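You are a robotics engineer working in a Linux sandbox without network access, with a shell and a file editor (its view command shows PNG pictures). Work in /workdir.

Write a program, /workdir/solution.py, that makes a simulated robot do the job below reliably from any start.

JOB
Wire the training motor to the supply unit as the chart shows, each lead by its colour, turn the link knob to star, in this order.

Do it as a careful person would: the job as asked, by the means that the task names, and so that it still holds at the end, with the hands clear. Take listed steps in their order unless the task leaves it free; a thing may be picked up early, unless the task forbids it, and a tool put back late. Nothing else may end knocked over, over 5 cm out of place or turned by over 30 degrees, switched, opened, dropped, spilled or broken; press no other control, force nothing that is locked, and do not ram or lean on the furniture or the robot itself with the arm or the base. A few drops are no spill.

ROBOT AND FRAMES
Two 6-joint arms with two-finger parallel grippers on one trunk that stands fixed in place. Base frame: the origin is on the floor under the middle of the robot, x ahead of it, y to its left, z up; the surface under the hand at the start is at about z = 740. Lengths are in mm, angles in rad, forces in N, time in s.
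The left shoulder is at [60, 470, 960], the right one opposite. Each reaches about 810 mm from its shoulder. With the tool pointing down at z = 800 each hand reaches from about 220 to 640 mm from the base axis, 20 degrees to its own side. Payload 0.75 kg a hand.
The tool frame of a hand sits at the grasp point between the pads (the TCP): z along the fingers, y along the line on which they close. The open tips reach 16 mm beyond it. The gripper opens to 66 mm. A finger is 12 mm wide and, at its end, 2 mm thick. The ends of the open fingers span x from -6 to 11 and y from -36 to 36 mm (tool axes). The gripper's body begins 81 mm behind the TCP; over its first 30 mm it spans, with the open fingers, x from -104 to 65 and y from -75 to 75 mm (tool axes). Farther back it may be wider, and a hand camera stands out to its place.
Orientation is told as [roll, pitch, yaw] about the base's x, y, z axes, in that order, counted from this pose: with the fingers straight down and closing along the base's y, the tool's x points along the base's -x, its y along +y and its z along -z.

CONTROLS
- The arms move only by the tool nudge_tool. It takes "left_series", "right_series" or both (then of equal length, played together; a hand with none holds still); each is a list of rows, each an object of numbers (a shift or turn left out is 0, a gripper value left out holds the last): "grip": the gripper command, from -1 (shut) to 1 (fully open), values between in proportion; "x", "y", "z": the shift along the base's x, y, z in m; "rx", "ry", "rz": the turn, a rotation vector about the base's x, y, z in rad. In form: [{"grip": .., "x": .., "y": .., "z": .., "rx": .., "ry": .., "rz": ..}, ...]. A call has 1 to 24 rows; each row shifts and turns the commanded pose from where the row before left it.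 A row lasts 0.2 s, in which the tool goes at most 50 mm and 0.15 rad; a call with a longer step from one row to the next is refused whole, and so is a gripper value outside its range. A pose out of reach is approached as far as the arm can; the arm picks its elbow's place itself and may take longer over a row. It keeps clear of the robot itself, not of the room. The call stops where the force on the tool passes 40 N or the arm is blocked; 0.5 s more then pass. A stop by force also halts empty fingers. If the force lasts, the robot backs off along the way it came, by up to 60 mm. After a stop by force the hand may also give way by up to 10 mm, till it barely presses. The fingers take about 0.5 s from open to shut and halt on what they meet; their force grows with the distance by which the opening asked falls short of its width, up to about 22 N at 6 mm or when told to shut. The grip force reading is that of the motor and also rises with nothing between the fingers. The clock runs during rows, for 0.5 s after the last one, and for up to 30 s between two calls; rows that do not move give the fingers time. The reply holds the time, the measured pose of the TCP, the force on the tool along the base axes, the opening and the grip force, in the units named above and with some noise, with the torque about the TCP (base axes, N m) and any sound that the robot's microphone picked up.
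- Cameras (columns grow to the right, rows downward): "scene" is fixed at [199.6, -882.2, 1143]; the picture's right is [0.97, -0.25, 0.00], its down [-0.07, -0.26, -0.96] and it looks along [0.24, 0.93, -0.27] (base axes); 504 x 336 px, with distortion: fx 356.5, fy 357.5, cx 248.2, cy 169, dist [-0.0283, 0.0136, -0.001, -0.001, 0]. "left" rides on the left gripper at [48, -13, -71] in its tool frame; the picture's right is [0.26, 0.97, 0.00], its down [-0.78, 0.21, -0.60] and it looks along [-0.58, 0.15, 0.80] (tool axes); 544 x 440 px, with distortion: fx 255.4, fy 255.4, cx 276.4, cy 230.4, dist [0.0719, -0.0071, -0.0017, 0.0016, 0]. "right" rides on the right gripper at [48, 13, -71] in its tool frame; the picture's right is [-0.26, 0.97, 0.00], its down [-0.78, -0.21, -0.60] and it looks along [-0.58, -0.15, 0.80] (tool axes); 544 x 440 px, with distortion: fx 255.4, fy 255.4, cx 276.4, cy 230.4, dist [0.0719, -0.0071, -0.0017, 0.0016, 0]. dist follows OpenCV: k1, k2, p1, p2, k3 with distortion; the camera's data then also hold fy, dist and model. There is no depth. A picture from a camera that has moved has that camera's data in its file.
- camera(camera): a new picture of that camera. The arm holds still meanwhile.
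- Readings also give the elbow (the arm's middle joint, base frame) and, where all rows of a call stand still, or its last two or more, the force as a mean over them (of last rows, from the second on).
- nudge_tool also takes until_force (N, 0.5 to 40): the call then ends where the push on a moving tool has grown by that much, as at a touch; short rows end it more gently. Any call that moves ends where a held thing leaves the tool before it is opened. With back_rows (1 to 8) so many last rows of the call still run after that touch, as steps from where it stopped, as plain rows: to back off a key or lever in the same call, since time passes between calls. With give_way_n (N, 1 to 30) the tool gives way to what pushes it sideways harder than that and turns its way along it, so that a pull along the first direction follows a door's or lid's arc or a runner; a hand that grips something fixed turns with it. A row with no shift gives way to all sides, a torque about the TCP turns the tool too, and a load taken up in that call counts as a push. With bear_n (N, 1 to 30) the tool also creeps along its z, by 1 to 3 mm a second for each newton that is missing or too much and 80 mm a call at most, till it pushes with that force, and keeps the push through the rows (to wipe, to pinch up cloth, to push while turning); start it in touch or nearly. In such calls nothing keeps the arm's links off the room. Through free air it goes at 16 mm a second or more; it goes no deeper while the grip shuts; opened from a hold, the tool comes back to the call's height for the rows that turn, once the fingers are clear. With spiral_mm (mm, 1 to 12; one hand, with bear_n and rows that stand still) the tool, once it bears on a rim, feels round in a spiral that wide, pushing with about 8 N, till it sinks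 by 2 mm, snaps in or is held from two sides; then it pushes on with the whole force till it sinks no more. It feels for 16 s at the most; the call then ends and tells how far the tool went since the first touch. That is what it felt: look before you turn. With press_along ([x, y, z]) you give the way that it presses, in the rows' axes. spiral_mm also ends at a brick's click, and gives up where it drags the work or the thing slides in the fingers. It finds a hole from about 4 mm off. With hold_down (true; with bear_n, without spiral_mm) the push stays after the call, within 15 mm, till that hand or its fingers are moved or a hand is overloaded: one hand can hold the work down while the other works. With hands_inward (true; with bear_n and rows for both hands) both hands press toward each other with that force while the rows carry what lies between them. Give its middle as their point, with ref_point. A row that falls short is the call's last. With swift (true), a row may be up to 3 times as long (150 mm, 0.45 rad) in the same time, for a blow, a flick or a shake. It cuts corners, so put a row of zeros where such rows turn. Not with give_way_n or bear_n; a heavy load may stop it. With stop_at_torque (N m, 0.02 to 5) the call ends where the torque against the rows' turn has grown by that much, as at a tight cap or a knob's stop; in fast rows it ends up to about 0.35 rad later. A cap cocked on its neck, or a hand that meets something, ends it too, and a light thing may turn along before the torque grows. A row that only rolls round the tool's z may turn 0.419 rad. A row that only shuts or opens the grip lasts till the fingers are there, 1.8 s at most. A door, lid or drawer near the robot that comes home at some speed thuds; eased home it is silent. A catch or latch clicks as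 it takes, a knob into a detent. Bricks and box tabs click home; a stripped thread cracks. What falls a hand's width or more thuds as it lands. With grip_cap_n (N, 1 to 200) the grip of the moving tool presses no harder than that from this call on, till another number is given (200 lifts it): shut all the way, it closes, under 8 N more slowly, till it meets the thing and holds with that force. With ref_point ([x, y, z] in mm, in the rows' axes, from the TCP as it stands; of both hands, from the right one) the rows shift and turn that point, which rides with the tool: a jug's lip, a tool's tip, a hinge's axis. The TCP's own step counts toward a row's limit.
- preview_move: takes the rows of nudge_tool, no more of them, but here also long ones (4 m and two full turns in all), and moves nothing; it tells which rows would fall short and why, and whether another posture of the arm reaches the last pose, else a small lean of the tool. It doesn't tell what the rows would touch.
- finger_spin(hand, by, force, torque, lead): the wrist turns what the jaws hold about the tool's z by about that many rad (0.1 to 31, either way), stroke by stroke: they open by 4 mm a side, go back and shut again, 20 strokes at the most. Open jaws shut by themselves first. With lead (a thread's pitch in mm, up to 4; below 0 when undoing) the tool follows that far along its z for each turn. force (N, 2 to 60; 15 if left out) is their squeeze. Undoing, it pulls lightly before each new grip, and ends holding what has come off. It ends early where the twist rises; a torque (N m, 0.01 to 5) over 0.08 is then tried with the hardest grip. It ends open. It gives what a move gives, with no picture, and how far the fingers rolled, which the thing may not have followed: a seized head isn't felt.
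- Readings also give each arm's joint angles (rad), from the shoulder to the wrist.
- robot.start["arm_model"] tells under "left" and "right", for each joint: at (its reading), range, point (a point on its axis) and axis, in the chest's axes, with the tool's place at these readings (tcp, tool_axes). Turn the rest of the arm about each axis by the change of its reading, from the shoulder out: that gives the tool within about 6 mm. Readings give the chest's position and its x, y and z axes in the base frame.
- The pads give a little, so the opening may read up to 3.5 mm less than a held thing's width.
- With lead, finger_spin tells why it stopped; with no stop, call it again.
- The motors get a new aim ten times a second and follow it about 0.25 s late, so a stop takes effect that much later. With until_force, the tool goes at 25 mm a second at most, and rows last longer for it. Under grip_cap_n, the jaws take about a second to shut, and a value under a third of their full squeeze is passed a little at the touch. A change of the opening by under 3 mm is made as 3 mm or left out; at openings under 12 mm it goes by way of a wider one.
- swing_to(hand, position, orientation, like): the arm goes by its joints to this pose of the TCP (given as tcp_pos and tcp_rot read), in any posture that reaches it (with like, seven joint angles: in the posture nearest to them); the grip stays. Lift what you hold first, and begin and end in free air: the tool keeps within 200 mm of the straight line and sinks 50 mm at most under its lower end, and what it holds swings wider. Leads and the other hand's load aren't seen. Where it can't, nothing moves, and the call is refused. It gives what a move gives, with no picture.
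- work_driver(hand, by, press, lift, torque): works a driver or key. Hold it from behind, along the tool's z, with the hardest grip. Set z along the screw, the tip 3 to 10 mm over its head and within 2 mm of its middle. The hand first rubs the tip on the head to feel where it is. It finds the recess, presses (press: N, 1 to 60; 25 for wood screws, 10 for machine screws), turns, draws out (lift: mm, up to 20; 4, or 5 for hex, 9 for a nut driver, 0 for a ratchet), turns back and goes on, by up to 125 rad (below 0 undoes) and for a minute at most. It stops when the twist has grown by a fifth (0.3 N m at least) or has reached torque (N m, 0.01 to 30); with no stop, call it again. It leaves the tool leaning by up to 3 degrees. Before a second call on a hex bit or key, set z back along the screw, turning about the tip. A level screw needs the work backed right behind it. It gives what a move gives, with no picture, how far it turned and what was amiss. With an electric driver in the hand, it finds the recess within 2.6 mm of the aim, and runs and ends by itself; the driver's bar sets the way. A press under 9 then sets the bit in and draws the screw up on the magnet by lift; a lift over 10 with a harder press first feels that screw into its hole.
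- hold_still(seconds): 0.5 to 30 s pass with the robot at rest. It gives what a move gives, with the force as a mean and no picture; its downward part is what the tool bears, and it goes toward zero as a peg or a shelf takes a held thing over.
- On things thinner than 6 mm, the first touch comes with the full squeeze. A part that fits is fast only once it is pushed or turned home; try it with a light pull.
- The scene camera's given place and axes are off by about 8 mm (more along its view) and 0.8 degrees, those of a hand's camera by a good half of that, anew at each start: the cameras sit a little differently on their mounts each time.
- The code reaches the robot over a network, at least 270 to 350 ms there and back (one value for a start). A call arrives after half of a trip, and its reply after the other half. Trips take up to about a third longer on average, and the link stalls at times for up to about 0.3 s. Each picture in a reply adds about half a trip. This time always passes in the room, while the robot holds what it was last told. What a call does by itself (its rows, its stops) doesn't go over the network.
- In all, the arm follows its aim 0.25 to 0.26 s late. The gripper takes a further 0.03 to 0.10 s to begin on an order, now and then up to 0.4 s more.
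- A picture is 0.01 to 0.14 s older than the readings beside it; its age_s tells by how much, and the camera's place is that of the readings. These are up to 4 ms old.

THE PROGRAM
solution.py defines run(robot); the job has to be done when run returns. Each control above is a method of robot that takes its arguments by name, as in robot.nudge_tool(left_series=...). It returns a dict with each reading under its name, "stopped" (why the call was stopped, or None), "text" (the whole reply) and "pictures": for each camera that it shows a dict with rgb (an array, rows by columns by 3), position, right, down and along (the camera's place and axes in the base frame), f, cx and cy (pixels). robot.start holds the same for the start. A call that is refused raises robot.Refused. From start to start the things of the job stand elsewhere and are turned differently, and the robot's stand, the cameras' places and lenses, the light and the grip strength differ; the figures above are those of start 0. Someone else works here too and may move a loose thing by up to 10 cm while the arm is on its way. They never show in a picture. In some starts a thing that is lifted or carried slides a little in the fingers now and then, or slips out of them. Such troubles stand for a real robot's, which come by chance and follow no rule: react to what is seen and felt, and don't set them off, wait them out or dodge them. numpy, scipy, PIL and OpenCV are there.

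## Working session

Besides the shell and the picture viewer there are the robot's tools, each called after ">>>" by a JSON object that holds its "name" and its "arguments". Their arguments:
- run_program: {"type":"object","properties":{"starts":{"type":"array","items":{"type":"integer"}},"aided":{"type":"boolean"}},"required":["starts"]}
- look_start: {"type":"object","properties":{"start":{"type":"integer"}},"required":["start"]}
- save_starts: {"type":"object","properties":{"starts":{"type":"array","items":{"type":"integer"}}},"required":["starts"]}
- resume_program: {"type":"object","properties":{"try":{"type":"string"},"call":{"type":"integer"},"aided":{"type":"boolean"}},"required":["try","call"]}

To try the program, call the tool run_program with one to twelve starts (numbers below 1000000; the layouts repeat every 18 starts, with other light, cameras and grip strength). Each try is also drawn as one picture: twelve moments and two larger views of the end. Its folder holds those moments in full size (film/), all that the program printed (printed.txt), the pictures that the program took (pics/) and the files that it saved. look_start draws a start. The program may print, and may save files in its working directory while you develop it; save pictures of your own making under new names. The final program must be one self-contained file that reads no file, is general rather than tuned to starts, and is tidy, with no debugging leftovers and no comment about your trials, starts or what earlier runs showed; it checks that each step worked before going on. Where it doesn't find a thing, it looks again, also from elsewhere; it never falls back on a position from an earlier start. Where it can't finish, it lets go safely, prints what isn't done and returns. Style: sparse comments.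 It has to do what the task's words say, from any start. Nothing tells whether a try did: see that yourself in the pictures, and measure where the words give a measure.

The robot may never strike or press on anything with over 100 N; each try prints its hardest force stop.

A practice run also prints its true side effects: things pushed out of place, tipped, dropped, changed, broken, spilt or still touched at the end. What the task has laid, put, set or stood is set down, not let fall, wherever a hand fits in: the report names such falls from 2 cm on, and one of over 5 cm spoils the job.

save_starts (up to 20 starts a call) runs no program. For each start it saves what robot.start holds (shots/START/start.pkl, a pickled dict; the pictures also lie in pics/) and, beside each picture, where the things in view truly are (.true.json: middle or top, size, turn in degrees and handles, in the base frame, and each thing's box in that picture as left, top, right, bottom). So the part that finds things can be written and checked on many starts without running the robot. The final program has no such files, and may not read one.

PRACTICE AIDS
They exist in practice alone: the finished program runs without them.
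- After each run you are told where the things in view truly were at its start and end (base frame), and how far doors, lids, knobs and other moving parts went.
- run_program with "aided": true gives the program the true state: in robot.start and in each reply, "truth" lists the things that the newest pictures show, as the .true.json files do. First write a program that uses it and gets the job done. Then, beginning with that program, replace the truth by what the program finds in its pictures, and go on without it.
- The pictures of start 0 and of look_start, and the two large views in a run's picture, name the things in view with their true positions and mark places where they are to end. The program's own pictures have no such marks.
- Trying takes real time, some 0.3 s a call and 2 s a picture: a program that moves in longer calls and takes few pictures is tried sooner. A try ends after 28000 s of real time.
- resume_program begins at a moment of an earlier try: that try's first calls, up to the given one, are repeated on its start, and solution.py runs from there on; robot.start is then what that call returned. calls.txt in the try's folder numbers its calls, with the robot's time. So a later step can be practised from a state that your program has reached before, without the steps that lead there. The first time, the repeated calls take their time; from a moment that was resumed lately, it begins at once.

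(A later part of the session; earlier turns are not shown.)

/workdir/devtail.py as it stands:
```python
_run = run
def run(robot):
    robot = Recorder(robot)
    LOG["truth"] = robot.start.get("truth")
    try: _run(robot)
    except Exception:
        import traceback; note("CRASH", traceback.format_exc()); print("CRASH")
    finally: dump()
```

```bash
cd /workdir && grep -E "TROUBLE|STOP|RAKE|DRAW|DEFER|MISSED|RESEAT|FLIP|NOSNAP|PULLED" runs/040_start*/log.txt | cut -c10-150; grep -E "inspect|SEATED" runs/040_start1001/log.txt runs/040_start1009/log.txt | cut -c10-120
```

```text
start1000/log.txt:[120] FLIP grey [407.18 461.7  750.45] 0.73
start1000/log.txt:[265] TROUBLE the fingers do not get down beside the black plug
start1000/log.txt:[296] DEFER {'black'}
start1000/log.txt:[298] FLIP black [407.86 -50.33 747.41] 0.14
start1001/log.txt:[179] MISSED
start1001/log.txt:[180] STOP stopped in row 2 (left hand): it sank and bears again, or is held from two sides; the commanded pose is now the 
start1002/log.txt:[111] MISSED
start1002/log.txt:[112] STOP stopped in row 2 (left hand): it sank and bears again, or is held from two sides; the commanded pose is now the 
start1002/log.txt:[196] MISSED
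start1002/log.txt:[197] STOP stopped in row 2 (left hand): it sank and bears again, or is held from two sides; the commanded pose is now the 
start1003/log.txt:[84] MISSED
start1003/log.txt:[85] STOP stopped in row 2 (left hand): it sank and bears again, or is held from two sides; the commanded pose is now the m
start1003/log.txt:[85] MISSED again 11.69 6.57
start1003/log.txt:[102] STOP stopped in row 5 (left hand): the arm was blocked; the commanded pose is now the measured one
start1003/log.txt:[105] NOSNAP supply green 
start1003/log.txt:[108] RESEAT supply green 6.67 right
start1003/log.txt:[136] TROUBLE the fingers did not close on the black plug
start1003/log.txt:[148] TROUBLE the fingers did not close on the black plug
start1003/log.txt:[210] MISSED
start1003/log.txt:[211] STOP stopped in row 2 (right hand): it sank and bears again, or is held from two sides; the commanded pose is now the
start1003/log.txt:[217] MISSED again 28.8 9.48
start1003/log.txt:[220] TROUBLE the grey plug sits badly in the fingers
start1004/log.txt:[84] MISSED
start1004/log.txt:[85] STOP stopped in row 2 (left hand): the force on the tool passed its limit at 40 N (the readings are from after the sto
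start1004/log.txt:[85] MISSED again 4.57 25.98
start1004/log.txt:[89] TROUBLE the green plug cannot go in as it is held
start1008/log.txt:[349] FLIP blue [ 441.52 -269.05  748.01] 0.77
start1009/log.txt:[108] FLIP blue [391.34 195.64 745.02] 0.35
start1009/log.txt:[136] RAKE left -27 0 3.14 19.92 [-1.  0.  0.]
start1009/log.txt:[177] DEFER {'grey'}
start1009/log.txt:[373] MISSED
start1009/log.txt:[374] STOP stopped in row 2 (right hand): it sank and bears again, or is held from two sides; the commanded pose is now the
start1009/log.txt:[385] NOSNAP motor grey 
start1009/log.txt:[388] RESEAT motor grey 4.25 right
start1009/log.txt:[423] MISSED
start1009/log.txt:[427] MISSED again 27.6 5.5
start1009/log.txt:[432] TROUBLE the blue plug sits badly in the fingers
start1001/log.txt:[87] SEATED supply green 
start1001/log.txt:[114] SEATED supply blue 
start1001/log.txt:[141] SEATED supply grey 
start1001/log.txt:[186] SEATED supply black 
start1001/log.txt:[214] SEATED supply brown 
start1001/log.txt:[264] SEATED motor green 
start1001/log.txt:[292] SEATED motor black 
start1001/log.txt:[320] SEATED motor brown 
start1001/log.txt:[363] SEATED motor grey 
start1001/log.txt:[390] SEATED motor blue 
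start1001/log.txt:[393] inspect motor brown 0 0.97 [ 1.12 -0.75 -0.35] 
start1001/log.txt:[393] inspect motor grey None 0.8 [ 0.19 -0.15 -0.22] 
start1001/log.txt:[393] inspect motor black None 0.81 [ 1.75 -0.26 -0.2 ] 
start1001/log.txt:[393] inspect motor blue None 0.97 [ 0.76 -0.29 -0.  ] 
start1001/log.txt:[393] inspect motor green None 1.0 [ 1.03 -0.32 -0.27] 
start1001/log.txt:[396] inspect supply grey 0 0.95 [ 0.68 -0.31 -0.04] 
start1001/log.txt:[396] inspect supply blue None 0.98 [ 1.12 -0.54  0.02] 
start1001/log.txt:[396] inspect supply black None 0.96 [ 1.59  0.1  -0.13] 
start1001/log.txt:[396] inspect supply green None 0.99 [ 1.08 -0.23  0.04] 
start1001/log.txt:[396] inspect supply brown None 1.0 [ 1.2  -0.48 -0.2 ] 
start1009/log.txt:[89] SEATED supply green 
start1009/log.txt:[133] SEATED supply blue 
start1009/log.txt:[174] SEATED supply grey 
start1009/log.txt:[225] SEATED motor black 
start1009/log.txt:[253] SEATED motor brown 
start1009/log.txt:[301] SEATED supply brown 
start1009/log.txt:[351] SEATED motor green 
start1009/log.txt:[388] inspect motor grey 0 0.98 [-4.25  1.01 -0.07] 
start1009/log.txt:[401] SEATED motor grey 
start1009/log.txt:[463] SEATED motor blue 
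start1009/log.txt:[512] SEATED supply black 
start1009/log.txt:[515] inspect supply grey 0 0.93 [ 0.51  0.2  -0.01] 
start1009/log.txt:[515] inspect supply blue None 0.98 [ 0.84 -0.05  0.05] 
start1009/log.txt:[515] inspect supply black None 0.74 [1.08 0.27 0.01] 
start1009/log.txt:[515] inspect supply green None 0.98 [ 0.46 -0.    0.11] 
start1009/log.txt:[515] inspect supply brown None 0.98 [ 0.73 -0.58 -0.15] 
start1009/log.txt:[518] inspect motor brown 0 0.99 [ 1.97  0.29 -0.37] 
start1009/log.txt:[518] inspect motor grey None 0.9 [-0.01  0.77 -0.37] 
start1009/log.txt:[518] inspect motor black None 0.99 [ 2.89  0.5  -0.17] 
start1009/log.txt:[518] inspect motor blue None 1.0 [ 1.   -0.09 -0.18] 
start1009/log.txt:[518] inspect motor green None 0.98 [ 1.62  0.07 -0.23] 
```

View /workdir/runs/040_start1009/film.png

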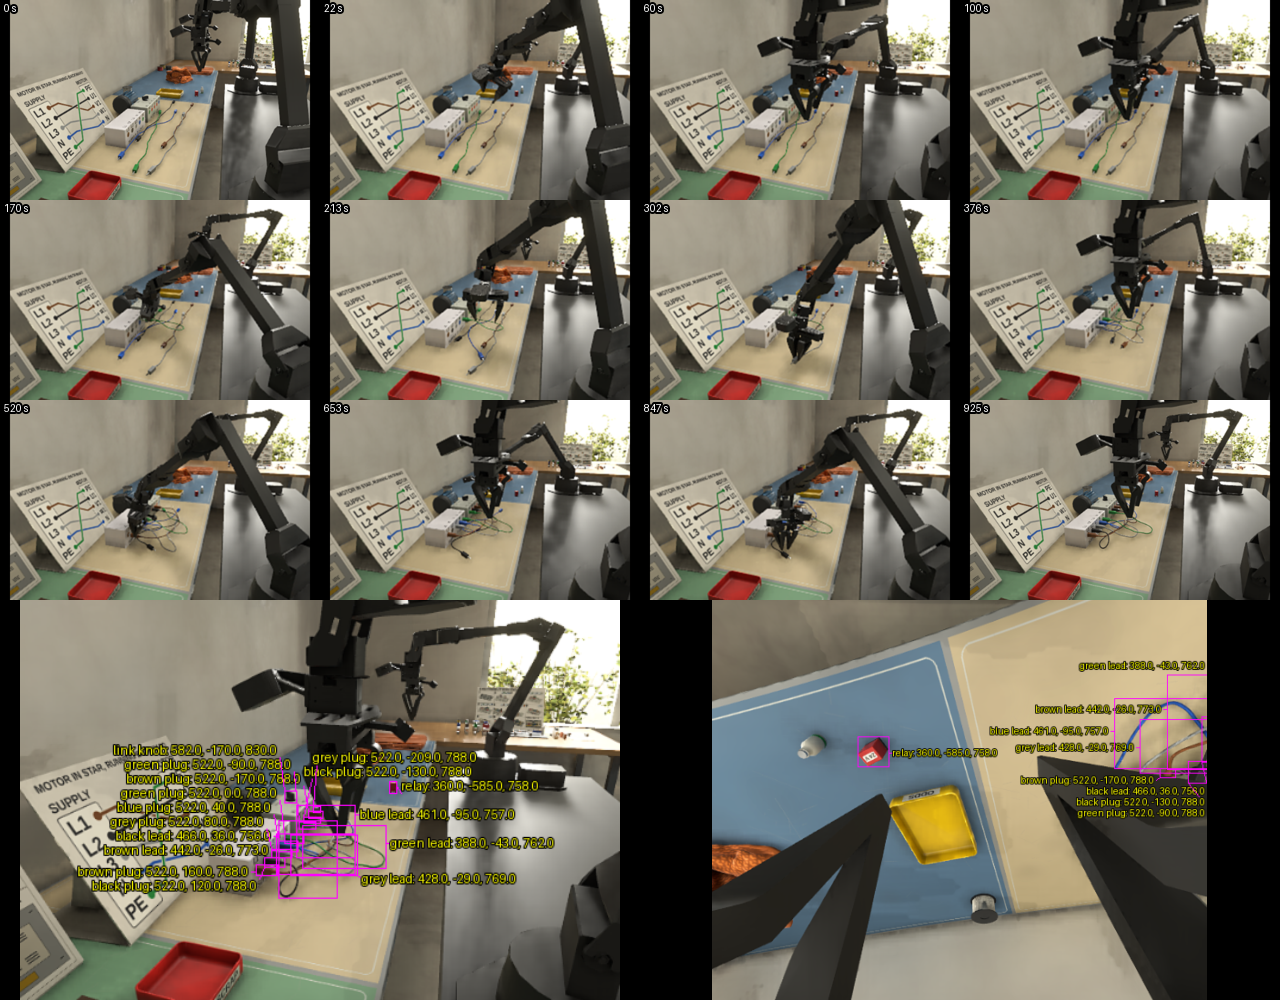

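```bash
cd /workdir && for a in "1003 60 125" "1003 195 222" "1004 70 120" "1009 360 470"; do set -- $a; echo == $1; awk -v a=$2 -v b=$3 '{n=substr($1,2,length($1)-2)+0; if (n>=a && n<=b) print}' runs/040_start$1/log.txt | grep -v -E "view|grasp|down" | cut -c1-130; done
```

```text
== 1003
[62] supply [532.66  28.95 788.85] -0.23 [9, 10, 10, 12, 9]
[62] motor [ 532.27 -221.09  788.72] 0.01 [9, 12, 9, 8, 8]
[62] loose brown[ 483 -250]1.64 brown[520 254]1.56 black[461  84]1.64 black[ 466 -421]1.60 grey[ 320 -251]1.56 grey[421 247]1.50 b
[62] bench [ -0.81   0.72 741.19] [ 0.38 -0.08  0.3   0.87 -0.11  0.16 -0.08 -0.59 -0.42  0.43 -0.01 -0.07 -0.13 -0.06 -0.12 -0.18
[62] TASK green supply left 15.0 [503.79 168.97 746.97] 
[67] near [501.97 171.57 745.51] 4.6 [0.84 0.18] 1.0 1.0 
[73] shut 12.0 [-1.62  0.   17.13] 15.03 
[76] hold 12.0 1.0 [ 0.33 -0.11  1.07] 0.22 
[76] ring [ 0.    0.49 -0.19] roll -39.0 536.93
[77]   in 12 [-2.7   1.55 -8.47] 
[78]   in 6 [ 0.18 -1.73  3.81] 
[79]   in 2 [-0.38 -0.8   2.39] 
[80]   in -1.5 [0.17 0.06 0.67] 
[81]   push 5 0 0 [0. 0.] [ 3.06  0.85 -0.38] [-13.9   7.2   1.1]  
[82]   push 9 0 0 [0. 0.] [ 3.39  0.64 -0.22] [-15.9   6.2   1.3]  
[83]   push 12 0 0 [0. 0.] [ 3.93  0.11 -0.17] [-18.7   4.7   0.5]  
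[84] MISSED
[85] STOP stopped in row 2 (left hand): it sank and bears again, or is held from two sides; the commanded pose is now the measured
[85] felt 11.69 6.57  stopped in row 2 (left hand): it sank and bears again, or is held from two sides; the commanded pose is now 
[85] MISSED again 11.69 6.57
[88] hold 11.9 1.0 [-1.3   0.17  5.12] 4.23 
[88] ring [ 0.    0.85 -0.47] roll -38.79 537.57
[89]   in 12 [ 0.63 -2.7   7.56] 
[90]   in 6 [-1.   -1.19  2.82] 
[91]   in 2 [-0.38 -0.36  1.17] 
[92]   in -1.5 [-0.25 -0.78  0.72] 
[93]   push 5 0 0 [0. 0.] [ 3.18 -0.11 -0.46] [-8.2  3.2  2. ]  
[94]   push 9 0 0 [0. 0.] [ 4.79 -0.36 -0.8 ] [-15.6   4.7   0.5]  
[95]   push 12 0 0 [0. 0.] [ 6.2  -0.36 -0.88] [-17.1   5.3   1.7]  
[96]   push 15 -0.7 0 [-0.02  0.18] [10.79  0.76  0.85] [-20.1   5.4   0.5]  
[97]   push 18 -0.7 0 [-2.86 -4.04] [11.18  0.39  0.72] [-27.9  12.8   7.7]  
[98]   push 21 -0.7 0 [-3.37 -5.  ] [11.33  0.14  0.47] [-26.1   9.4   9. ]  
[99]   push 22 -2.5 0 [-3. -5.] [12.29 -0.22  0.02] [-19.1   2.7  10.8]  
[100]   push 22 1.5 0 [-1.93 -4.56] [12.66 -0.36 -0.73] [-25.    8.5   5.4]  
[101]   push 22 -1.5 0 [-1.03 -2.46] [14.58 -0.8  -0.65] [-10.5  -2.1   6.3]  
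[102] STOP stopped in row 5 (left hand): the arm was blocked; the commanded pose is now the measured one
[102]   push 23 -1 1.5 [ 0.49 -1.61] [14.45  0.5  -0.53] [-6.4  7.6  3.3]  
[103] hold 11.9 0.97 [-3.25 -0.42  0.99] 0.48 
[105] NOSNAP supply green 
[108] inspect supply green 0 1.0 [-6.67  0.75 -1.  ] 
[108] RESEAT supply green 6.67 right
[116]   push 5 0 0 [0. 0.] [10.26  0.49 -2.01] [-14.9  -9.1   1.9]  
[117]   push 9 0 0 [0. 0.] [10.36  0.56 -2.04] [-15.5  -5.8   2.1]  
[118]   push 12 0 0 [-0.18  0.08] [11.61  0.48 -1.52] [-16.7  -3.3   1.1]  
[119]   push 15 -0.7 0 [-0.09 -1.18] [13.44  0.84 -0.76] [-11.1   2.8   2.9]  
[120]   push 18 -0.7 0 [-0.96 -3.71] [16.06  0.17 -0.53] [-20.9  -4.2   3.9]  
[121]   push 21 -0.7 0 [ 0.25 -5.  ] [18.28  0.12 -0.66] [-26.5  -5.5   5.5] snap 
[124] SEATED supply green 
[124] TASK black motor right 15.0 [ 466.73 -421.35  746.13] 
== 1003
[199] shut 11.9 [-1.49 -0.   15.83] 15.1 
[202] hold 11.9 0.81 [0.14 0.01 3.71] 5.24 
[202] ring [-0.    0.49  0.2 ] roll -0.0 424.04
[203]   in 12 [-0.37 -1.16 -1.62] 
[204]   in 6 [-0.18  0.52  0.22] 
[205]   in 2 [ 0.7  -0.15 -0.75] 
[206]   in -1.5 [-0.76 -0.64 -0.49] 
[207]   push 5 0 0 [0. 0.] [ 1.8  -0.8  -0.65] [-7.7 -0.5  3.3]  
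[208]   push 9 0 0 [0. 0.] [ 1.86 -0.96 -0.45] [-18.4  -4.9   0.8]  
[209]   push 12 0 0 [0. 0.] [ 1.95 -1.06 -0.46] [-18.4  -3.6  -0.8]  
[210] MISSED
[211] STOP stopped in row 2 (right hand): it sank and bears again, or is held from two sides; the commanded pose is now the measur
[211] felt 6.16 3.62  stopped in row 2 (right hand): it sank and bears again, or is held from two sides; the commanded pose is now
[212]   push 5 0 0 [0. 0.] [ 6.13  3.96 -1.75] [-3.5  2.6  0.5]  
[213]   push 9 0 0 [0. 0.] [ 6.19  4.11 -1.92] [-16.1  -2.2   2.2]  
[214]   push 12 0 0 [-0.37  0.43] [ 6.49  4.48 -1.67] [-19.6  -2.3   4.2]  
[215]   push 15 -0.7 0 [-1.49  0.03] [10.41  4.51 -0.13] [-13.9   0.7   4.5]  
[216]   push 18 -0.7 0 [-2.12 -4.03] [28.66 -3.84  7.6 ] [-15.9  -0.8   0.2]  
[217] MISSED again 28.8 9.48
[220] hold 11.9 0.03 [-1.23 -0.06  0.24] -0.19 
[220] TROUBLE the grey plug sits badly in the fingers
== 1004
[73] shut 12.1 [-1.63  0.   13.3 ] 15.47 
[76] hold 12.1 1.0 [3.01 0.23 1.12] 1.03 
[76] ring [ 0.    0.27 -0.98] roll -39.0 547.2
[77]   in 12 [-2.47  1.17 -8.49] 
[78]   in 6 [-0.99 -1.04  4.23] 
[79]   in 2 [-0.72 -0.1   0.27] 
[80]   in -1.5 [-1.09  0.12  0.04] 
[81]   push 5 0 0 [0. 0.] [ 1.81  0.22 -0.45] [-11.1   5.7   2.8]  
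[82]   push 9 0 0 [0. 0.] [ 1.95 -0.61 -0.43] [-11.1   2.4   1.6]  
[83]   push 12 0 0 [0. 0.] [ 2.19 -1.23 -0.55] [-15.1   3.5   0.3]  
[84] MISSED
[85] STOP stopped in row 2 (left hand): the force on the tool passed its limit at 40 N (the readings are from after the stop); the
[85] felt 4.57 25.98  stopped in row 2 (left hand): the force on the tool passed its limit at 40 N (the readings are from after th
[85] MISSED again 4.57 25.98
[89] hold 12.1 1.0 [-4.39  0.31 10.4 ] 12.9 
[89] TROUBLE the green plug cannot go in as it is held
[93] TASK green supply left 15.0 [366.74  -0.39 750.05] 
[99] near [364.39   6.3  748.26] 6.96 [-1.86  1.93] 0.98 1.0 
[104] shut 12.1 [-1.66 -0.   14.38] 15.07 
[107] hold 12.1 1.0 [ 1.81 -0.28 -0.77] 0.53 
[107] ring [ 0.    0.24 -0.92] roll -39.0 544.78
[108]   in 12 [-1.52 -0.49 -4.64] 
[109]   in 6 [-0.31 -0.47  1.92] 
[110]   in 2 [-1.15  0.08  0.2 ] 
[111]   in -1.5 [-0.06  0.41 -0.25] 
[112]   push 5 0 0 [0. 0.] [ 2.93 -0.13  0.21] [-12.4   6.3   2.1]  
[113]   push 9 0 0 [0. 0.] [ 3.11 -0.72  0.17] [-16.7   5.9   0.2]  
[114]   push 12 0 0 [0. 0.] [ 5.79 -0.35  0.92] [-18.2   5.8  -0.6]  
[115]   push 15 -0.7 0 [-1.02 -1.88] [9.95 0.21 1.83] [-14.    0.7   0.1]  
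[116]   push 18 -0.7 0 [-3.07 -5.  ] [11.46  0.02  1.74] [-26.2  10.5   8. ]  
[117]   push 21 -0.7 0 [-3.68 -5.  ] [12.71 -0.68  1.14] [-27.9  10.3   5.5]  
[118]   push 22 -2.5 0 [-2.27 -4.92] [18.05 -0.57  1.37] [-13.6  -5.3   2. ] snap 
== 1009
[362] shut 12.2 [ 0.39 -0.   12.9 ] 14.97 
[365] hold 12.2 0.83 [-0.1  -0.11  3.  ] 4.49 
[365] ring [-0.    0.8   0.35] roll -0.0 456.3
[366]   in 12 [-1.23  3.91 -0.07] 
[367]   in 6 [1.74 3.27 1.66] 
[368]   in 2 [-0.79  0.47 -0.93] 
[369]   in -1.5 [-1.01  1.25 -0.43] 
[370]   push 5 0 0 [0. 0.] [ 2.26 -0.57 -0.16] [-10.3  -0.9   0.1]  
[371]   push 9 0 0 [0. 0.] [ 2.32 -0.48 -0.3 ] [-17.2  -4.2  -1.2]  
[372]   push 12 0 0 [0. 0.] [ 2.41 -0.47 -0.35] [-21.8  -4.6  -0.7]  
[373] MISSED
[374] STOP stopped in row 2 (right hand): it sank and bears again, or is held from two sides; the commanded pose is now the measur
[374] felt 11.77 2.84  stopped in row 2 (right hand): it sank and bears again, or is held from two sides; the commanded pose is no
[375]   push 5 0 0 [0. 0.] [12.16  0.56 -2.84] [-5.8  1.3  6.8]  
[376]   push 9 0 0 [0. 0.] [11.96  0.42 -2.6 ] [-14.5  -2.9   2.1]  
[377]   push 12 0 0 [ 0.35 -0.6 ] [12.03  0.56 -2.45] [-21.2  -6.8   2.3]  
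[378]   push 15 -0.7 0 [ 0.19 -1.27] [12.55  0.65 -2.47] [-14.   -0.1   6.2]  
[379]   push 18 -0.7 0 [-0.12 -1.56] [12.68  0.84 -2.35] [-17.7   0.6   5.3]  
[380]   push 21 -0.7 0 [-0.75 -2.01] [14.4   0.59 -1.93] [-19.6   2.2   3.7]  
[381]   push 22 -2.5 0 [-0.41 -3.28] [20.02  0.53 -1.53] [-15.3   3.2   5.1]  
[383] hold 11.9 0.87 [-6.52 -0.38  1.1 ] 0.56 
[385] NOSNAP motor grey 
[388] inspect motor grey 0 0.98 [-4.25  1.01 -0.07] 
[388] RESEAT motor grey 4.25 right
[395]   push 5 0 0 [0. 0.] [12.64  0.37  1.29] [-10.8  -3.7  -0.5]  
[396]   push 9 0 0 [0. 0.] [12.73  0.43  1.31] [-11.   -1.1   0.2]  
[397]   push 12 0 0 [-0.17 -0.05] [12.82  0.51  1.34] [-18.6  -3.5  -0.3]  
[398]   push 15 -0.7 0 [-0.43 -0.16] [16.82  0.34  2.56] [-12.1   0.9  -4. ] snap 
[401] SEATED motor grey 
[401] TASK blue motor right 15.0 [ 421.58 -266.83  744.68] 
[407] near [ 407.15 -270.11  745.15] 6.19 [-1.75 -2.75] 0.99 0.99 
[412] shut 12.2 [ 0.15  0.   12.71] 15.46 
[415] hold 12.2 1.0 [-0.76 -0.51  0.6 ] 1.15 
[415] ring [-0.    0.22  0.44] roll 0.0 433.5
[416]   in 12 [0.27 0.7  0.55] 
[417]   in 6 [-0.52  0.55 -1.37] 
[418]   in 2 [-0.31  0.43  0.09] 
[419]   in -1.5 [-0.25  0.52  0.77] 
[420]   push 5 0 0 [0. 0.] [2.86 0.77 1.15] [-13.1  -3.3   0.9]  
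[421]   push 9 0 0 [0. 0.] [2.95 0.7  0.99] [-21.3  -5.    1.4]  
[422]   push 12 0 0 [0. 0.] [3.06 0.86 0.93] [-17.1  -0.8   1.3]  
[423] MISSED
[424] felt 6.11 3.37  None
[425]   push 5 0 0 [0. 0.] [12.79  2.23 -3.91] [-6.   7.7 -9.7]  
[426]   push 9 0 0 [0. 0.] [27.4  -0.03  5.43] [-19.9  -0.1  -4.1]  
[427] MISSED again 27.6 5.5
[432] hold 11.9 0.43 [3.29 0.1  2.47] -0.41 
[432] TROUBLE the blue plug sits badly in the fingers
[436] TASK blue motor right 15.0 [ 423.67 -275.3   757.7 ] 
[442] near [ 419.09 -277.19  750.7 ] 11.78 [-3.21  7.  ] 0.87 0.81 
[447] shut 13.0 [-0.17 -0.   14.94] 15.37 
[450] hold 12.8 1.0 [ 2.67  0.61 -4.19] -0.86 
[450] ring [-0.    0.36  0.31] roll -0.0 427.14
[451]   in 12 [-0.24  3.39  0.84] 
[452]   in 6 [-0.27  0.68 -0.13] 
[453]   in 2 [ 0.48 -0.52 -0.44] 
[454]   in -1.5 [-0.22 -0.41 -0.77] 
[455]   push 5 0 0 [0. 0.] [ 5.11 -0.62  0.26] [-5.4 -0.1  1.1]  
[456]   push 9 0 0 [0. 0.] [ 9.58 -0.46  3.55] [-13.6  -2.4   0.3]  
[457]   push 12 0 0 [-0.37 -5.  ] [10.8  -0.5   2.82] [-14.5  -1.8   3.7]  
[458]   push 15 -0.7 0 [-0.44 -5.  ] [11.52 -0.3   1.8 ] [-18.8  -0.8   4.8]  
[459]   push 18 -0.7 0 [-0.98 -5.  ] [12.97 -0.26  1.49] [-22.8  -1.9   4.7]  
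[460]   push 21 -0.7 0 [-1.33 -5.  ] [17.49  0.07  1.6 ] [-21.2   0.1   2.2] snap 
[463] SEATED motor blue 
```

```bash
cd /workdir && cat t62.py; python t62.py 030 032 038 2>&1 | tail -40
```

```text
import glob,re,sys,numpy as np
np.set_printoptions(precision=1,suppress=True,linewidth=200)
first=[];rows=[]
for d in sorted(sum((glob.glob(f'runs/{r}_*') for r in sys.argv[1:]),[])):
    L=open(d+'/log.txt').read().splitlines(); cur=[]
    for i,l in enumerate(L):
        m=re.match(r'\[(\d+)\]   in (\S+) \[(.*?)\]',l)
        if m: cur.append((float(m[2]),np.array(m[3].split(),float)))
        elif cur and 'push' in l:
            first.append(np.linalg.norm(cur[0][1])); 
            nxt=next(x for x in L[i:] if re.search('MISSED|SEATED|NOSNAP',x))
            if len(cur)>4 or 'MISSED' in nxt: print(d[5:],l[:6],[c[1] for c in cur if c[0]<3.5],nxt[:14])
            rows.append((len(cur)>4,'MISSED' in nxt)); cur=[]
print(np.percentile(first,[50,90,99]),np.sort(first)[-5:]); r=np.array(rows); print(len(r),r.sum(0))
030_start19 [346]  [array([-1.6, -0.4, -0.6]), array([ 0. , -0.4, -0.7])] [354] SEATED m
030_start20 [286]  [array([-0.3,  0.1,  1.5]), array([0.9, 1.1, 2.9]), array([0.7, 1.4, 0.7]), array([ 0.1, -0.3,  0.2])] [295] SEATED m
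030_start23 [260]  [array([ 0.4, -1. , -1.7]), array([-2.4, -1.4, -0.3]), array([0.4, 0.3, 1. ]), array([-0.4,  1.7,  0.5])] [268] SEATED m
030_start25 [130]  [array([0.3, 0.8, 1.2]), array([-1.8,  1.6,  0.1]), array([ 0.4,  0.5, -0. ]), array([ 1.9, -0.2,  0.7]), array([ 0.1, -0.3,  0.4]), array([ 0. , -0.6,  2.1])] [133] MISSED
030_start25 [167]  [array([ 0.2, -0.5,  0.8]), array([ 1.8, -1.1,  1.4]), array([ 0.9, -1.3,  1.9]), array([-2.1,  1.5, -0.2]), array([-0.1,  0.5, -0.2]), array([ 1.1, -0.9, -0.1])] [175] SEATED s
030_start28 [279]  [array([1.1, 1.6, 4.5]), array([-0.1, -1.1,  2.7]), array([ 0.5, -0.3,  1.1]), array([-0.5,  0.3, -0.2])] [288] SEATED m
030_start33 [338]  [array([ 0.4, -0.2,  2.5]), array([-0. ,  1.2, -1.9]), array([0.1, 1.3, 0.3]), array([-0.1,  0.1,  0.2])] [345] SEATED m
030_start34 [333]  [array([-0.3, -0.3, -1.5]), array([-1.7, -0.7, -0.7]), array([-0.1,  0. , -0.3]), array([ 0.5, -0.4,  0.2])] [342] SEATED m
030_start35 [140]  [array([-0.3, -1.1,  3.3]), array([-0.1,  0.6,  2.6]), array([-0. ,  0.7,  1.3]), array([-0.4,  0.4, -0.3])] [147] SEATED s
032_start36 [181]  [array([ 0.5,  0. , -0.2]), array([-0.2,  0.1, -0.3])] [184] MISSED
032_start36 [212]  [array([-0.7, -0.1, -0.3]), array([-0.2, -1. ,  0.1])] [215] MISSED
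032_start36 [294]  [array([-0.7,  0.7,  0.3]), array([-1.2, -0.8, -1.2]), array([-0.4,  0.1, -0.7]), array([-0.1, -1.2, -0.4])] [302] SEATED m
032_start37 [452]  [array([ 0.6,  0.6, -0. ]), array([-0.9,  0.2, -0.2])] [455] MISSED
032_start39 [194]  [array([-0.3, -0.1,  0.2]), array([ 0.7, -1. ,  1.7]), array([1. , 0.2, 0.1]), array([ 0.1, -0.5,  0.5])] [202] SEATED s
032_start40 [151]  [array([-0.6, -0.4, -1.3]), array([-0.9, -0. , -0.4])] [154] MISSED
032_start44 [168]  [array([ 0.6, -0.4, -0.6]), array([-1.2,  0.6, -1.5]), array([-0.3, -0.1,  0.8]), array([-1.3,  0.3, -0.3])] [177] SEATED s
032_start45 [216]  [array([-1.1,  0.5, -0.9]), array([ 1.4, -0.2,  1.5]), array([-0.4, -0.1,  1.1]), array([-1.5,  1.4, -0.9]), array([0.3, 0.5, 0.2]), array([ 0.5, -1.1,  0.5])] [225] SEATED s
032_start45 [269]  [array([-1.4, -0.9,  0.1]), array([1.2, 0.8, 1.3]), array([ 0.6,  1.1, -0.4]), array([-0.6,  0.8, -0.3])] [277] SEATED m
032_start47 [136]  [array([-0.6,  0.4, -0.4]), array([-0.2,  0.4, -1.3])] [139] MISSED
032_start47 [181]  [array([-0.6,  1.4,  0.2]), array([ 0.7, -0.1,  0.3])] [184] MISSED
032_start48 [171]  [array([ 1.1, -0.3,  0.3]), array([-0.8, -0.9, -1.7]), array([-1.9, -0.6,  0.8]), array([-0.8,  2.1,  2.6]), array([-0.4, -0.3,  1.1]), array([-0.9,  0. ,  0.7])] [174] MISSED
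032_start48 [295]  [array([-0. , -0.3, -0.3]), array([ 0.8, -1.1,  1.7]), array([1. , 0.4, 0.6]), array([ 0.4,  0.4, -0.7])] [306] SEATED s
032_start49 [173]  [array([ 0.2, -0.7,  1. ]), array([-0.3, -0.3, -0.1])] [176] MISSED
038_start109 [173]  [array([-0.5, -0.2,  0.4]), array([ 1.3, -1. ,  1.2]), array([ 0.3, -0.2,  1.4]), array([0.2, 0.3, 1. ])] [182] SEATED s
038_start129 [243]  [array([0.2, 0.9, 1.4]), array([0.5, 2.6, 2.9]), array([0.5, 0.5, 1.1]), array([-0.1,  0.4,  0.7])] [252] SEATED m
038_start131 [178]  [array([ 1.4, -0.3,  0.2]), array([ 0.1,  0.2, -0.7])] [181] MISSED
038_start131 [315]  [array([2.3, 1.7, 1.6]), array([-0.5,  1.6,  3. ]), array([0.2, 0.2, 0. ]), array([ 1.4, -0.4,  0.1])] [324] SEATED m
038_start132 [306]  [array([-1.7,  0.2,  0.7]), array([0. , 2.1, 2.2]), array([0.1, 0.6, 1.2]), array([ 0.5, -0.2,  0.9])] [315] SEATED m
038_start148 [500]  [array([-0.2,  0.9,  0.2]), array([0.4, 1.6, 0.8]), array([ 0.2, -0.8, -0.1]), array([-0.1,  0.5, -0.5])] [507] SEATED m
038_start169 [335]  [array([-0.8, -0.2, -0.6]), array([ 0.2,  0.5, -0.9])] [338] MISSED
038_start174 [112]  [array([1.3, 0.2, 0.1]), array([ 1. , -1.3,  2.5]), array([-0.5,  0. ,  0.7]), array([ 0.3, -0.6,  0.9])] [120] SEATED s
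038_start174 [174]  [array([ 0.1, -0.8, -0.5]), array([-1.3,  1.1, -1.6]), array([ 1.5, -1.7,  1.7]), array([-1.5, -1.1, -1.1]), array([0.4, 0.3, 0.8]), array([ 1. , -0.3,  0.1])] [181] SEATED s
038_start48 [325]  [array([-0.9, -0. , -0. ]), array([-1.1, -0.9, -1.3]), array([-0.6, -0. ,  0.4]), array([-0.1,  0.1,  0.1])] [332] SEATED m
038_start48 [381]  [array([-3.7,  3.6, -0.6]), array([-3. ,  5.2,  1.9]), array([0.3, 0.7, 2.9]), array([-1.5,  2.1,  1.1]), array([-1.1, -0.1,  1.2]), array([-2.1,  3. , -0.8])] [388] MISSED a
[2.8 5.5 9.5] [ 8.9  9.5  9.8 10.  23.6]
300 [25 12]
```

```bash
cd /workdir && ls && wc -l src/*.py && cat build.py
```

```text
build.py
dev.py
devhead.py
devtail.py
err0.py
exp_0.py
exp_a.py
exp_b.py
exp_head.py
exp_k.py
exp_r.py
exp_s.py
exp_survey.py
exp_t.py
exp_u.py
fit1.py
fr.pkl
kin0.py
lib0.py
link.py
mem.py
mem2.py
mkexp.py
mks0.py
mont.py
p1.py
p2.py
p3.py
p4.py
p40.py
p41.py
p42.py
p5.py
pics
rp.py
runs
sfm.py
sfm2.py
shots
show.py
solution.py
src
src_021
src_027
src_030
src_038
start0
summ.py
t1.py
t10.py
t11.py
t12.py
t13.py
t14.py
t15.py
t16.py
t17.py
t18.py
t19.py
t2.py
t20.py
t21.py
t22.py
t23.py
t24.py
t25.py
t26.py
t27.py
t28.py
t29.py
t3.py
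t30.py
t31.py
t32.py
t33.py
t34.py
t35.py
t36.py
t37.py
t4.py
t40.py
t41.py
t42.py
t43.py
t44.py
t45.py
t46.py
t47.py
t48.py
t49.py
t5.py
t50.py
t51.py
t52.py
t53.py
t54.py
t55.py
t56.py
t57.py
t6.py
t60.py
t61.py
t62.py
t63.py
t64.py
t65.py
t66.py
t67.py
t68.py
t7.py
t70.py
t71.py
t72.py
t73.py
t74.py
t8.py
t80.py
t81.py
t82.py
t83.py
t84.py
t85.py
t86.py
t9.py
v
   175 src/a_base.py
   166 src/b_calib.py
   189 src/c_arm.py
   277 src/d_see.py
   271 src/e_plug.py
   207 src/f_site.py
   616 src/g_job.py
    97 src/h_knob.py
  1998 total
import glob,sys,re
src=''.join(open(f).read() for f in sorted(glob.glob('/workdir/src/*.py')))
if 'final' in sys.argv: src=''.join(l for l in src.splitlines(True) if not l.rstrip().endswith('#D'))
else: src+=open('/workdir/devhead.py').read()+''.join(open(f).read() for f in sys.argv[1:])+open('/workdir/devtail.py').read()
compile(src,'solution.py','exec'); open('/workdir/solution.py','w').write(src); print(src.count('\n'),'lines')
```

```bash
cd /workdir && cat src/a_base.py src/b_calib.py
```

```text
"""Wire the training motor to the supply unit as the chart shows, then turn the link knob to star."""
import collections
import contextlib
import functools
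import itertools

import cv2
import numpy as np
from scipy import ndimage, sparse
from scipy.optimize import least_squares
from scipy.sparse.linalg import spsolve
from scipy.spatial.transform import Rotation

HANDS = ("left", "right")
JOINTS = [0, 1, 3, 4, 5, 6]
UP = np.array([0.0, 0.0, 1.0])
BENCH = 740.0
TOOL_DOWN = np.diag([-1.0, 1.0, -1.0])
# A finger's cross-sections: z, least and greatest x, inner and outer y beyond half the opening.
FINGER = [(16, -2.5, 7, 0.3, 2.3), (0, -9, 10, 2.0, 8.7), (-20, -18, 14, 4.0, 17.7), (-38, -26, 22, 5.5, 29),
          (-68, -34, 27, 5.5, 30)]


def unit(v):
    v = np.asarray(v, float)
    return v / np.linalg.norm(v, axis=-1, keepdims=True)


def turn(vector):
    return Rotation.from_rotvec(vector).as_matrix()


def turn_between(a, b):
    return Rotation.from_matrix(b @ a.T).as_rotvec()


def attitude(roll=0.0, pitch=0.0, yaw=0.0):
    return Rotation.from_euler("xyz", [roll, pitch, yaw]).as_matrix() @ TOOL_DOWN


def heading(axes):
    return np.arctan2(axes[1, 0], axes[0, 0])


def skew(v):
    return np.cross(np.eye(3), v[..., None, :])


def finger_corners(opening, side):
    """The corners of a finger's cross-sections, in the tool's axes."""
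    return np.array([[x, side * (opening / 2 + y), z] for z, front, back, inner, outer in FINGER
                     for x in (front, back) for y in (inner, outer)])


class Chain:
    """An arm's kinematics, with the errors of its joint readings and of its camera's mount."""

    def __init__(self, start, hand):
        model = start["arm_model"][hand]
        chest = np.array(start["chest position"], float)
        self.at = np.array(model["at"])[JOINTS]
        self.limits = np.array(model["range"])[JOINTS]
        self.points = np.array(model["point"])[JOINTS] + chest
        self.axes = unit(np.array(model["axis"])[JOINTS])
        self.tcp = np.array(model["tcp"]) + chest
        self.tool = Rotation.from_matrix(np.array(model["tool_axes"]).T).as_matrix()
        place, axes = camera_pose(start["pictures"][hand])
        self.mount = self.tool.T @ (place - self.tcp), self.tool.T @ axes
        self.error = np.zeros(12)
        self.tint = np.zeros(2)

    def links(self, q):
        R, t, points, axes = np.eye(3), np.zeros(3), [], []
        for point, axis, step in zip(self.points, self.axes, turn(self.axes * (q - self.at)[:, None])):
            points.append(R @ point + t)
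            axes.append(R @ axis)
            t = t + R @ (point - step @ point)
            R = R @ step
        return R @ self.tcp + t, R @ self.tool, np.array(points), np.array(axes)

    def pose(self, q):
        return self.links(q)[:2]

    def true_pose(self, q):
        return self.pose(q + self.error[:6])

    def solve(self, p, R, q):
        """The joints near q for this pose, or None where it is out of reach."""
        q = np.array(q, float)
        for _ in range(40):
            p0, R0, points, axes = self.links(q)
            miss = np.r_[p - p0, 200 * turn_between(R0, R)]
            if np.linalg.norm(miss) < 0.005:
                return q
            J = np.r_[np.cross(axes, p0 - points).T, 200 * axes.T]
            step = np.linalg.solve(J.T @ J + 4 * np.eye(6), J.T @ miss)
            q += step * min(1.0, 0.4 / np.abs(step).max())
        return None

    def camera(self, q):
        p, R = self.true_pose(q)
        return p + R @ (self.mount[0] + self.error[6:9]), R @ turn(self.error[9:]) @ self.mount[1]

    def camera_slopes(self, q):
        """How the camera's place and turn change with each of the twelve errors."""
        _, R, points, axes = self.links(q + self.error[:6])
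        place, none = self.camera(q)[0], np.zeros((3, 3))
        return np.block([[np.cross(axes, place - points).T, R, none], [axes.T, none, R]])


def camera_pose(picture):
    axes = np.column_stack([picture[k] for k in ("right", "down", "along")])
    return np.array(picture["position"], float), Rotation.from_matrix(axes).as_matrix()


class View:
    """A hand camera's picture with the joints at which it was taken."""

    def __init__(self, picture, chain, q, opening):
        self.rgb, self.chain, self.opening = picture["rgb"], chain, opening
        self.f = np.array([picture["f"], picture.get("fy", picture["f"])])
        self.centre = np.array([picture["cx"], picture["cy"]])
        self.dist = np.array(picture.get("dist", np.zeros(5)), float)
        place, axes = camera_pose(picture)
        R = axes @ chain.mount[1].T
        exact = chain.solve(place - R @ chain.mount[0], R, q)
        self.q = q if exact is None else exact
        self.update()

    def update(self):
        self.place, self.axes = self.chain.camera(self.q)
        self.tcp, self.tool = self.chain.true_pose(self.q)
        self.finger_distance = self.measure_fingers()

    def project(self, points):
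        local = (np.asarray(points, float) - self.place) @ self.axes
        depth = np.maximum(local[..., 2], np.hypot(local[..., 0], local[..., 1]) / 2.5)
        x, y = local[..., 0] / depth, local[..., 1] / depth
        r2 = x * x + y * y
        k1, k2, p1, p2, k3 = self.dist
        s = 1 + r2 * (k1 + r2 * (k2 + r2 * k3))
        bent = np.stack([x * s + 2 * p1 * x * y + p2 * (r2 + 2 * x * x),
                         y * s + 2 * p2 * x * y + p1 * (r2 + 2 * y * y)], -1)
        return bent * self.f + self.centre

    def straighten(self, pixels):
        K = np.array([[self.f[0], 0, self.centre[0]], [0, self.f[1], self.centre[1]], [0, 0, 1]])
        pixels = np.asarray(pixels, float).reshape(-1, 1, 2)
        return cv2.undistortPointsIter(pixels, K, self.dist, None, None, (3, 20, 1e-8))[:, 0]

    def sample(self, image, points):
        pixels = self.project(points).astype(np.float32)
        flat = pixels.reshape(-1, pixels.shape[-2], 2)
        values = cv2.remap(image, flat[..., 0], flat[..., 1], cv2.INTER_LINEAR)
        return values.reshape(pixels.shape[:-1] + image.shape[2:])

    def rays(self, straight):
        return unit(np.c_[straight, np.ones(len(straight))] @ self.axes.T)

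    def shows(self, points, margin=3):
        """Which of the points are in the picture and clear of the fingers."""
        free = np.pad(~self.fingers(margin)[2:-2, 2:-2], 2).astype(np.float32)
        return self.sample(free, points) > 0.99

    def fingers(self, margin):
        """Where the fingers hide the scene."""
        return self.finger_distance <= margin

    def measure_fingers(self):
        mask = np.zeros(self.rgb.shape[:2], np.uint8)
        for side in (1, -1):
            pixels = self.project(self.tcp + finger_corners(self.opening, side) @ self.tool.T)
            for k in range(0, len(pixels) - 4, 4):
                cv2.fillConvexPoly(mask, cv2.convexHull(np.round(pixels[k:k + 8]).astype(np.int32)), 1)
        return np.minimum(cv2.distanceTransform(1 - mask, cv2.DIST_L2, 3), 255).astype(np.uint8)


# Calibration: the joint readings and camera mounts are fitted to features seen from many poses.

ERROR_SPREAD = np.r_[np.radians([1, 1, 1, 2.5, 2.5, 2.5]), [4.0] * 3, np.radians([0.5] * 3)]
VIEW_SPREAD = np.r_[[0.15] * 3, np.radians([0.04] * 3)]


def tip_corner(opening, side):
    return np.array([7.0, side * (opening / 2 + 0.5), 16.0])


def find_fingertips(views):
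    """The corners of the open fingertips, as pairs of a point on the tool and its sighting."""
    view = views[0]
    bright = np.percentile([v.rgb.max(2) for v in views], 80, axis=0).astype(np.float32)
    found = []
    for side in (1, -1):
        corner = tip_corner(view.opening, side)
        pixel, beyond = view.project(view.tcp + np.array([corner, corner + [1, -0.6 * side, 0.6]]) @ view.tool.T)
        origin = np.round(pixel).astype(int) - 45
        patch = cv2.resize(bright[origin[1]:origin[1] + 90, origin[0]:origin[0] + 90], None, fx=4, fy=4,
                           interpolation=cv2.INTER_CUBIC)
        dark = patch < np.percentile(patch, [2, 90]).mean()
        _, labels, stats, _ = cv2.connectedComponentsWithStats(dark.astype(np.uint8))
        finger = np.argwhere(labels == 1 + np.argmax(stats[1:, cv2.CC_STAT_AREA]))[:, ::-1]
        ahead = finger @ unit(beyond - pixel)
        tip = (finger[ahead > ahead.max() - 2].mean(0) + 0.5) / 4 - 0.5 + origin
        found.append((corner, view.straighten(tip)[0]))
    return found


def find_features(view):
    grey = cv2.cvtColor(view.rgb, cv2.COLOR_RGB2GRAY)
    free = ~view.fingers(10)
    grey = cv2.convertScaleAbs(grey, alpha=max(1.0, 245 / np.percentile(grey[free], 98)))
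    points, looks = cv2.SIFT_create(900, contrastThreshold=0.02).detectAndCompute(grey, free.astype(np.uint8))
    if len(points) < 10:
        return None
    spots = view.straighten(np.array([p.pt for p in points]) - 0.25)
    return spots, np.sqrt(looks / looks.sum(1, keepdims=True)), np.array([p.size for p in points])


def link_features(views, features, matches, gate):
    """Tracks, as lists of a view's number and a sighting, of the matches that the geometry allows."""
    parent = {}

    def root(a):
        while parent.setdefault(a, a) != a:
            a = parent[a]
        return a

    for (i, j), pairs in matches.items():
        first, second = features[i][0][pairs[:, 0]], features[j][0][pairs[:, 1]]
        a, b, base = views[i].rays(first), views[j].rays(second), views[j].place - views[i].place
        normal = np.cross(a, b)
        area = np.linalg.norm(normal, axis=1) + 1e-9
        s, t = (np.sum(np.cross(base, d) * normal, 1) / area ** 2 for d in (b, a))
        size = features[i][2][pairs[:, 0]] * s / (features[j][2][pairs[:, 1]] * t + 1e-9)
        good = (np.minimum(s, t) > 40) & (s < 900) & (np.abs(normal @ base) / area < gate * s)
        good &= (size > 0.55) & (size < 1.8)
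        if good.sum() < 8:
            continue
        if gate > 0.01:
            _, agree = cv2.findEssentialMat(first[good], second[good], np.eye(3), cv2.RANSAC, 0.999, 0.004)
            if agree is None or agree.sum() < 14:
                continue
            good[good] = agree[:, 0] > 0
        for p, q in pairs[good]:
            parent[root((i, p))] = root((j, q))
    tracks = {}
    for i, k in list(parent):
        tracks.setdefault(root((i, k)), []).append((i, features[i][0][k]))
    return [t for t in tracks.values() if len({i for i, _ in t}) >= max(3, 0.8 * len(t))]


def fingertip_rows(chains, tips, width):
    """Least-squares rows that tie each camera's mount to the fingertips that it sees."""
    rows, misses = [], []
    for k, chain in enumerate(chains):
        def miss(error):
            place, axes = chain.mount[0] + error[:3], turn(error[3:]) @ chain.mount[1]
            local = np.array([(corner - place) @ axes for corner, _ in tips[k]])
            return (local[:, :2] / local[:, 2:] - [spot for _, spot in tips[k]]).ravel() / 0.002

        now = miss(chain.error[6:])
        rows.append(np.zeros((len(now), width)))
        rows[-1][:, 12 * k + 6:12 * k + 12] = np.array([miss(chain.error[6:] + d) - now for d in 1e-5 * np.eye(6)]).T / 1e-5
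        misses.append(now)
    return sparse.csr_matrix(np.vstack(rows)), np.concatenate(misses)


def apply_errors(chains, views, change):
    for k, chain in enumerate(chains):
        chain.error = chain.error + change[12 * k:12 * k + 12]
    for view in views:
        view.update()


def adjust(chains, tips, views, tracks, coarse):
    """Bundle adjustment; returns how many sightings agree, per view, and the places of the features."""
    seen_in = np.array([i for t in tracks for i, _ in t])
    spots = np.array([spot for t in tracks for _, spot in t])
    mark = np.repeat(np.arange(len(tracks)), [len(t) for t in tracks])
    owner = np.array([chains.index(v.chain) for v in views])
    rays = unit(np.einsum("nij,nj->ni", np.array([v.axes for v in views])[seen_in], np.c_[spots, np.ones(len(spots))]))
    across = np.eye(3) - rays[:, :, None] * rays[:, None]
    A, b = np.tile(1e-6 * np.eye(3), (len(tracks), 1, 1)), np.zeros((len(tracks), 3, 1))
    np.add.at(A, mark, across)
    np.add.at(b, mark, across @ np.array([v.place for v in views])[seen_in, :, None])
    marks = np.linalg.solve(A, b)[..., 0]
    shake = np.zeros((len(views), 6))
    n_arm, n_view = 12 * len(chains), 6 * len(views)
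    columns = np.c_[12 * owner[seen_in, None] + np.arange(12), n_arm + 6 * seen_in[:, None] + np.arange(6),
                    n_arm + n_view + 3 * mark[:, None] + np.arange(3)]
    prior = np.r_[np.tile(ERROR_SPREAD, len(chains)), np.tile(VIEW_SPREAD, len(views)), np.full(marks.size, 100)] ** -2
    focal = views[0].f[0]
    for step in range(16 if coarse else 8):
        places = (np.array([v.place for v in views]) + shake[:, :3])[seen_in]
        axes = (turn(shake[:, 3:]) @ np.array([v.axes for v in views]))[seen_in]
        slopes = np.array([v.chain.camera_slopes(v.q) for v in views])[seen_in]
        reach = marks[mark] - places
        local = np.einsum("nji,nj->ni", axes, reach)
        depth = np.maximum(local[:, 2:], 20)
        miss = (local[:, :2] / depth - spots) * focal
        size = np.linalg.norm(miss, axis=1)
        scale = max(0.5, 15 * 0.7 ** step) if coarse else 0.5
        weight = (local[:, 2] > 20) / np.sqrt(1 + (size / scale) ** 2) / max(0.4, scale / 2)
        J = np.zeros((len(mark), 2, 3))
        J[:, 0, 0] = J[:, 1, 1] = focal / depth[:, 0]
        J[:, :, 2] = -focal * local[:, :2] / depth ** 2
        by_mark = J @ axes.transpose(0, 2, 1) * weight[:, None, None]
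        by_view = np.concatenate([-by_mark, by_mark @ skew(reach)], 2)
        J = sparse.csr_matrix((np.concatenate([by_view @ slopes, by_view, by_mark], 2).ravel(),
                               (np.repeat(np.arange(2 * len(mark)), 21), np.repeat(columns, 2, 0).ravel())),
                              shape=(2 * len(mark), len(prior)))
        tip_rows, tip_miss = fingertip_rows(chains, tips, len(prior))
        J, miss = sparse.vstack([J, tip_rows]), np.r_[(miss * weight[:, None]).ravel(), tip_miss]
        now = np.r_[np.concatenate([c.error for c in chains]), shake.ravel(), np.zeros(marks.size)]
        change = spsolve((J.T @ J + sparse.diags(prior)).tocsc(), -J.T @ miss - prior * now)
        apply_errors(chains, views, change)
        shake += change[n_arm:n_arm + n_view].reshape(-1, 6)
        marks += change[n_arm + n_view:].reshape(-1, 3)
    return np.bincount(seen_in[size < 1], minlength=len(views)), marks[np.bincount(mark, size < 1) >= 3]


def calibrate(chains, views, known_tracks=()):
    """Fits the errors of both arms; returns how many sightings bear out each view, and the features' places."""
    tips = [find_fingertips([v for v in views if v.chain is chain]) for chain in chains]
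    rows, miss = fingertip_rows(chains, tips, 12 * len(chains))
    change = spsolve((rows.T @ rows + sparse.diags(np.tile(ERROR_SPREAD, len(chains)) ** -2)).tocsc(), -rows.T @ miss)
    apply_errors(chains, views, change)
    features = [find_features(v) for v in views]
    matcher, matches = cv2.BFMatcher(), {}
    for i, j in itertools.combinations([k for k, f in enumerate(features) if f], 2):
        pairs = [(a.queryIdx, a.trainIdx) for a, b in matcher.knnMatch(features[i][1], features[j][1], k=2)
                 if a.distance < 0.8 * b.distance]
        if len(pairs) >= 8:
            matches[i, j] = np.array(pairs)
    support, marks = np.zeros(len(views), int), np.zeros((0, 3))
    for gate in (0.15, 0.03, 0.005):
        tracks = link_features(views, features, matches, gate) + list(known_tracks)
        if len(tracks) < 20:
            break
        support, marks = adjust(chains, tips, views, tracks, gate > 0.01)
    return support, marks
```

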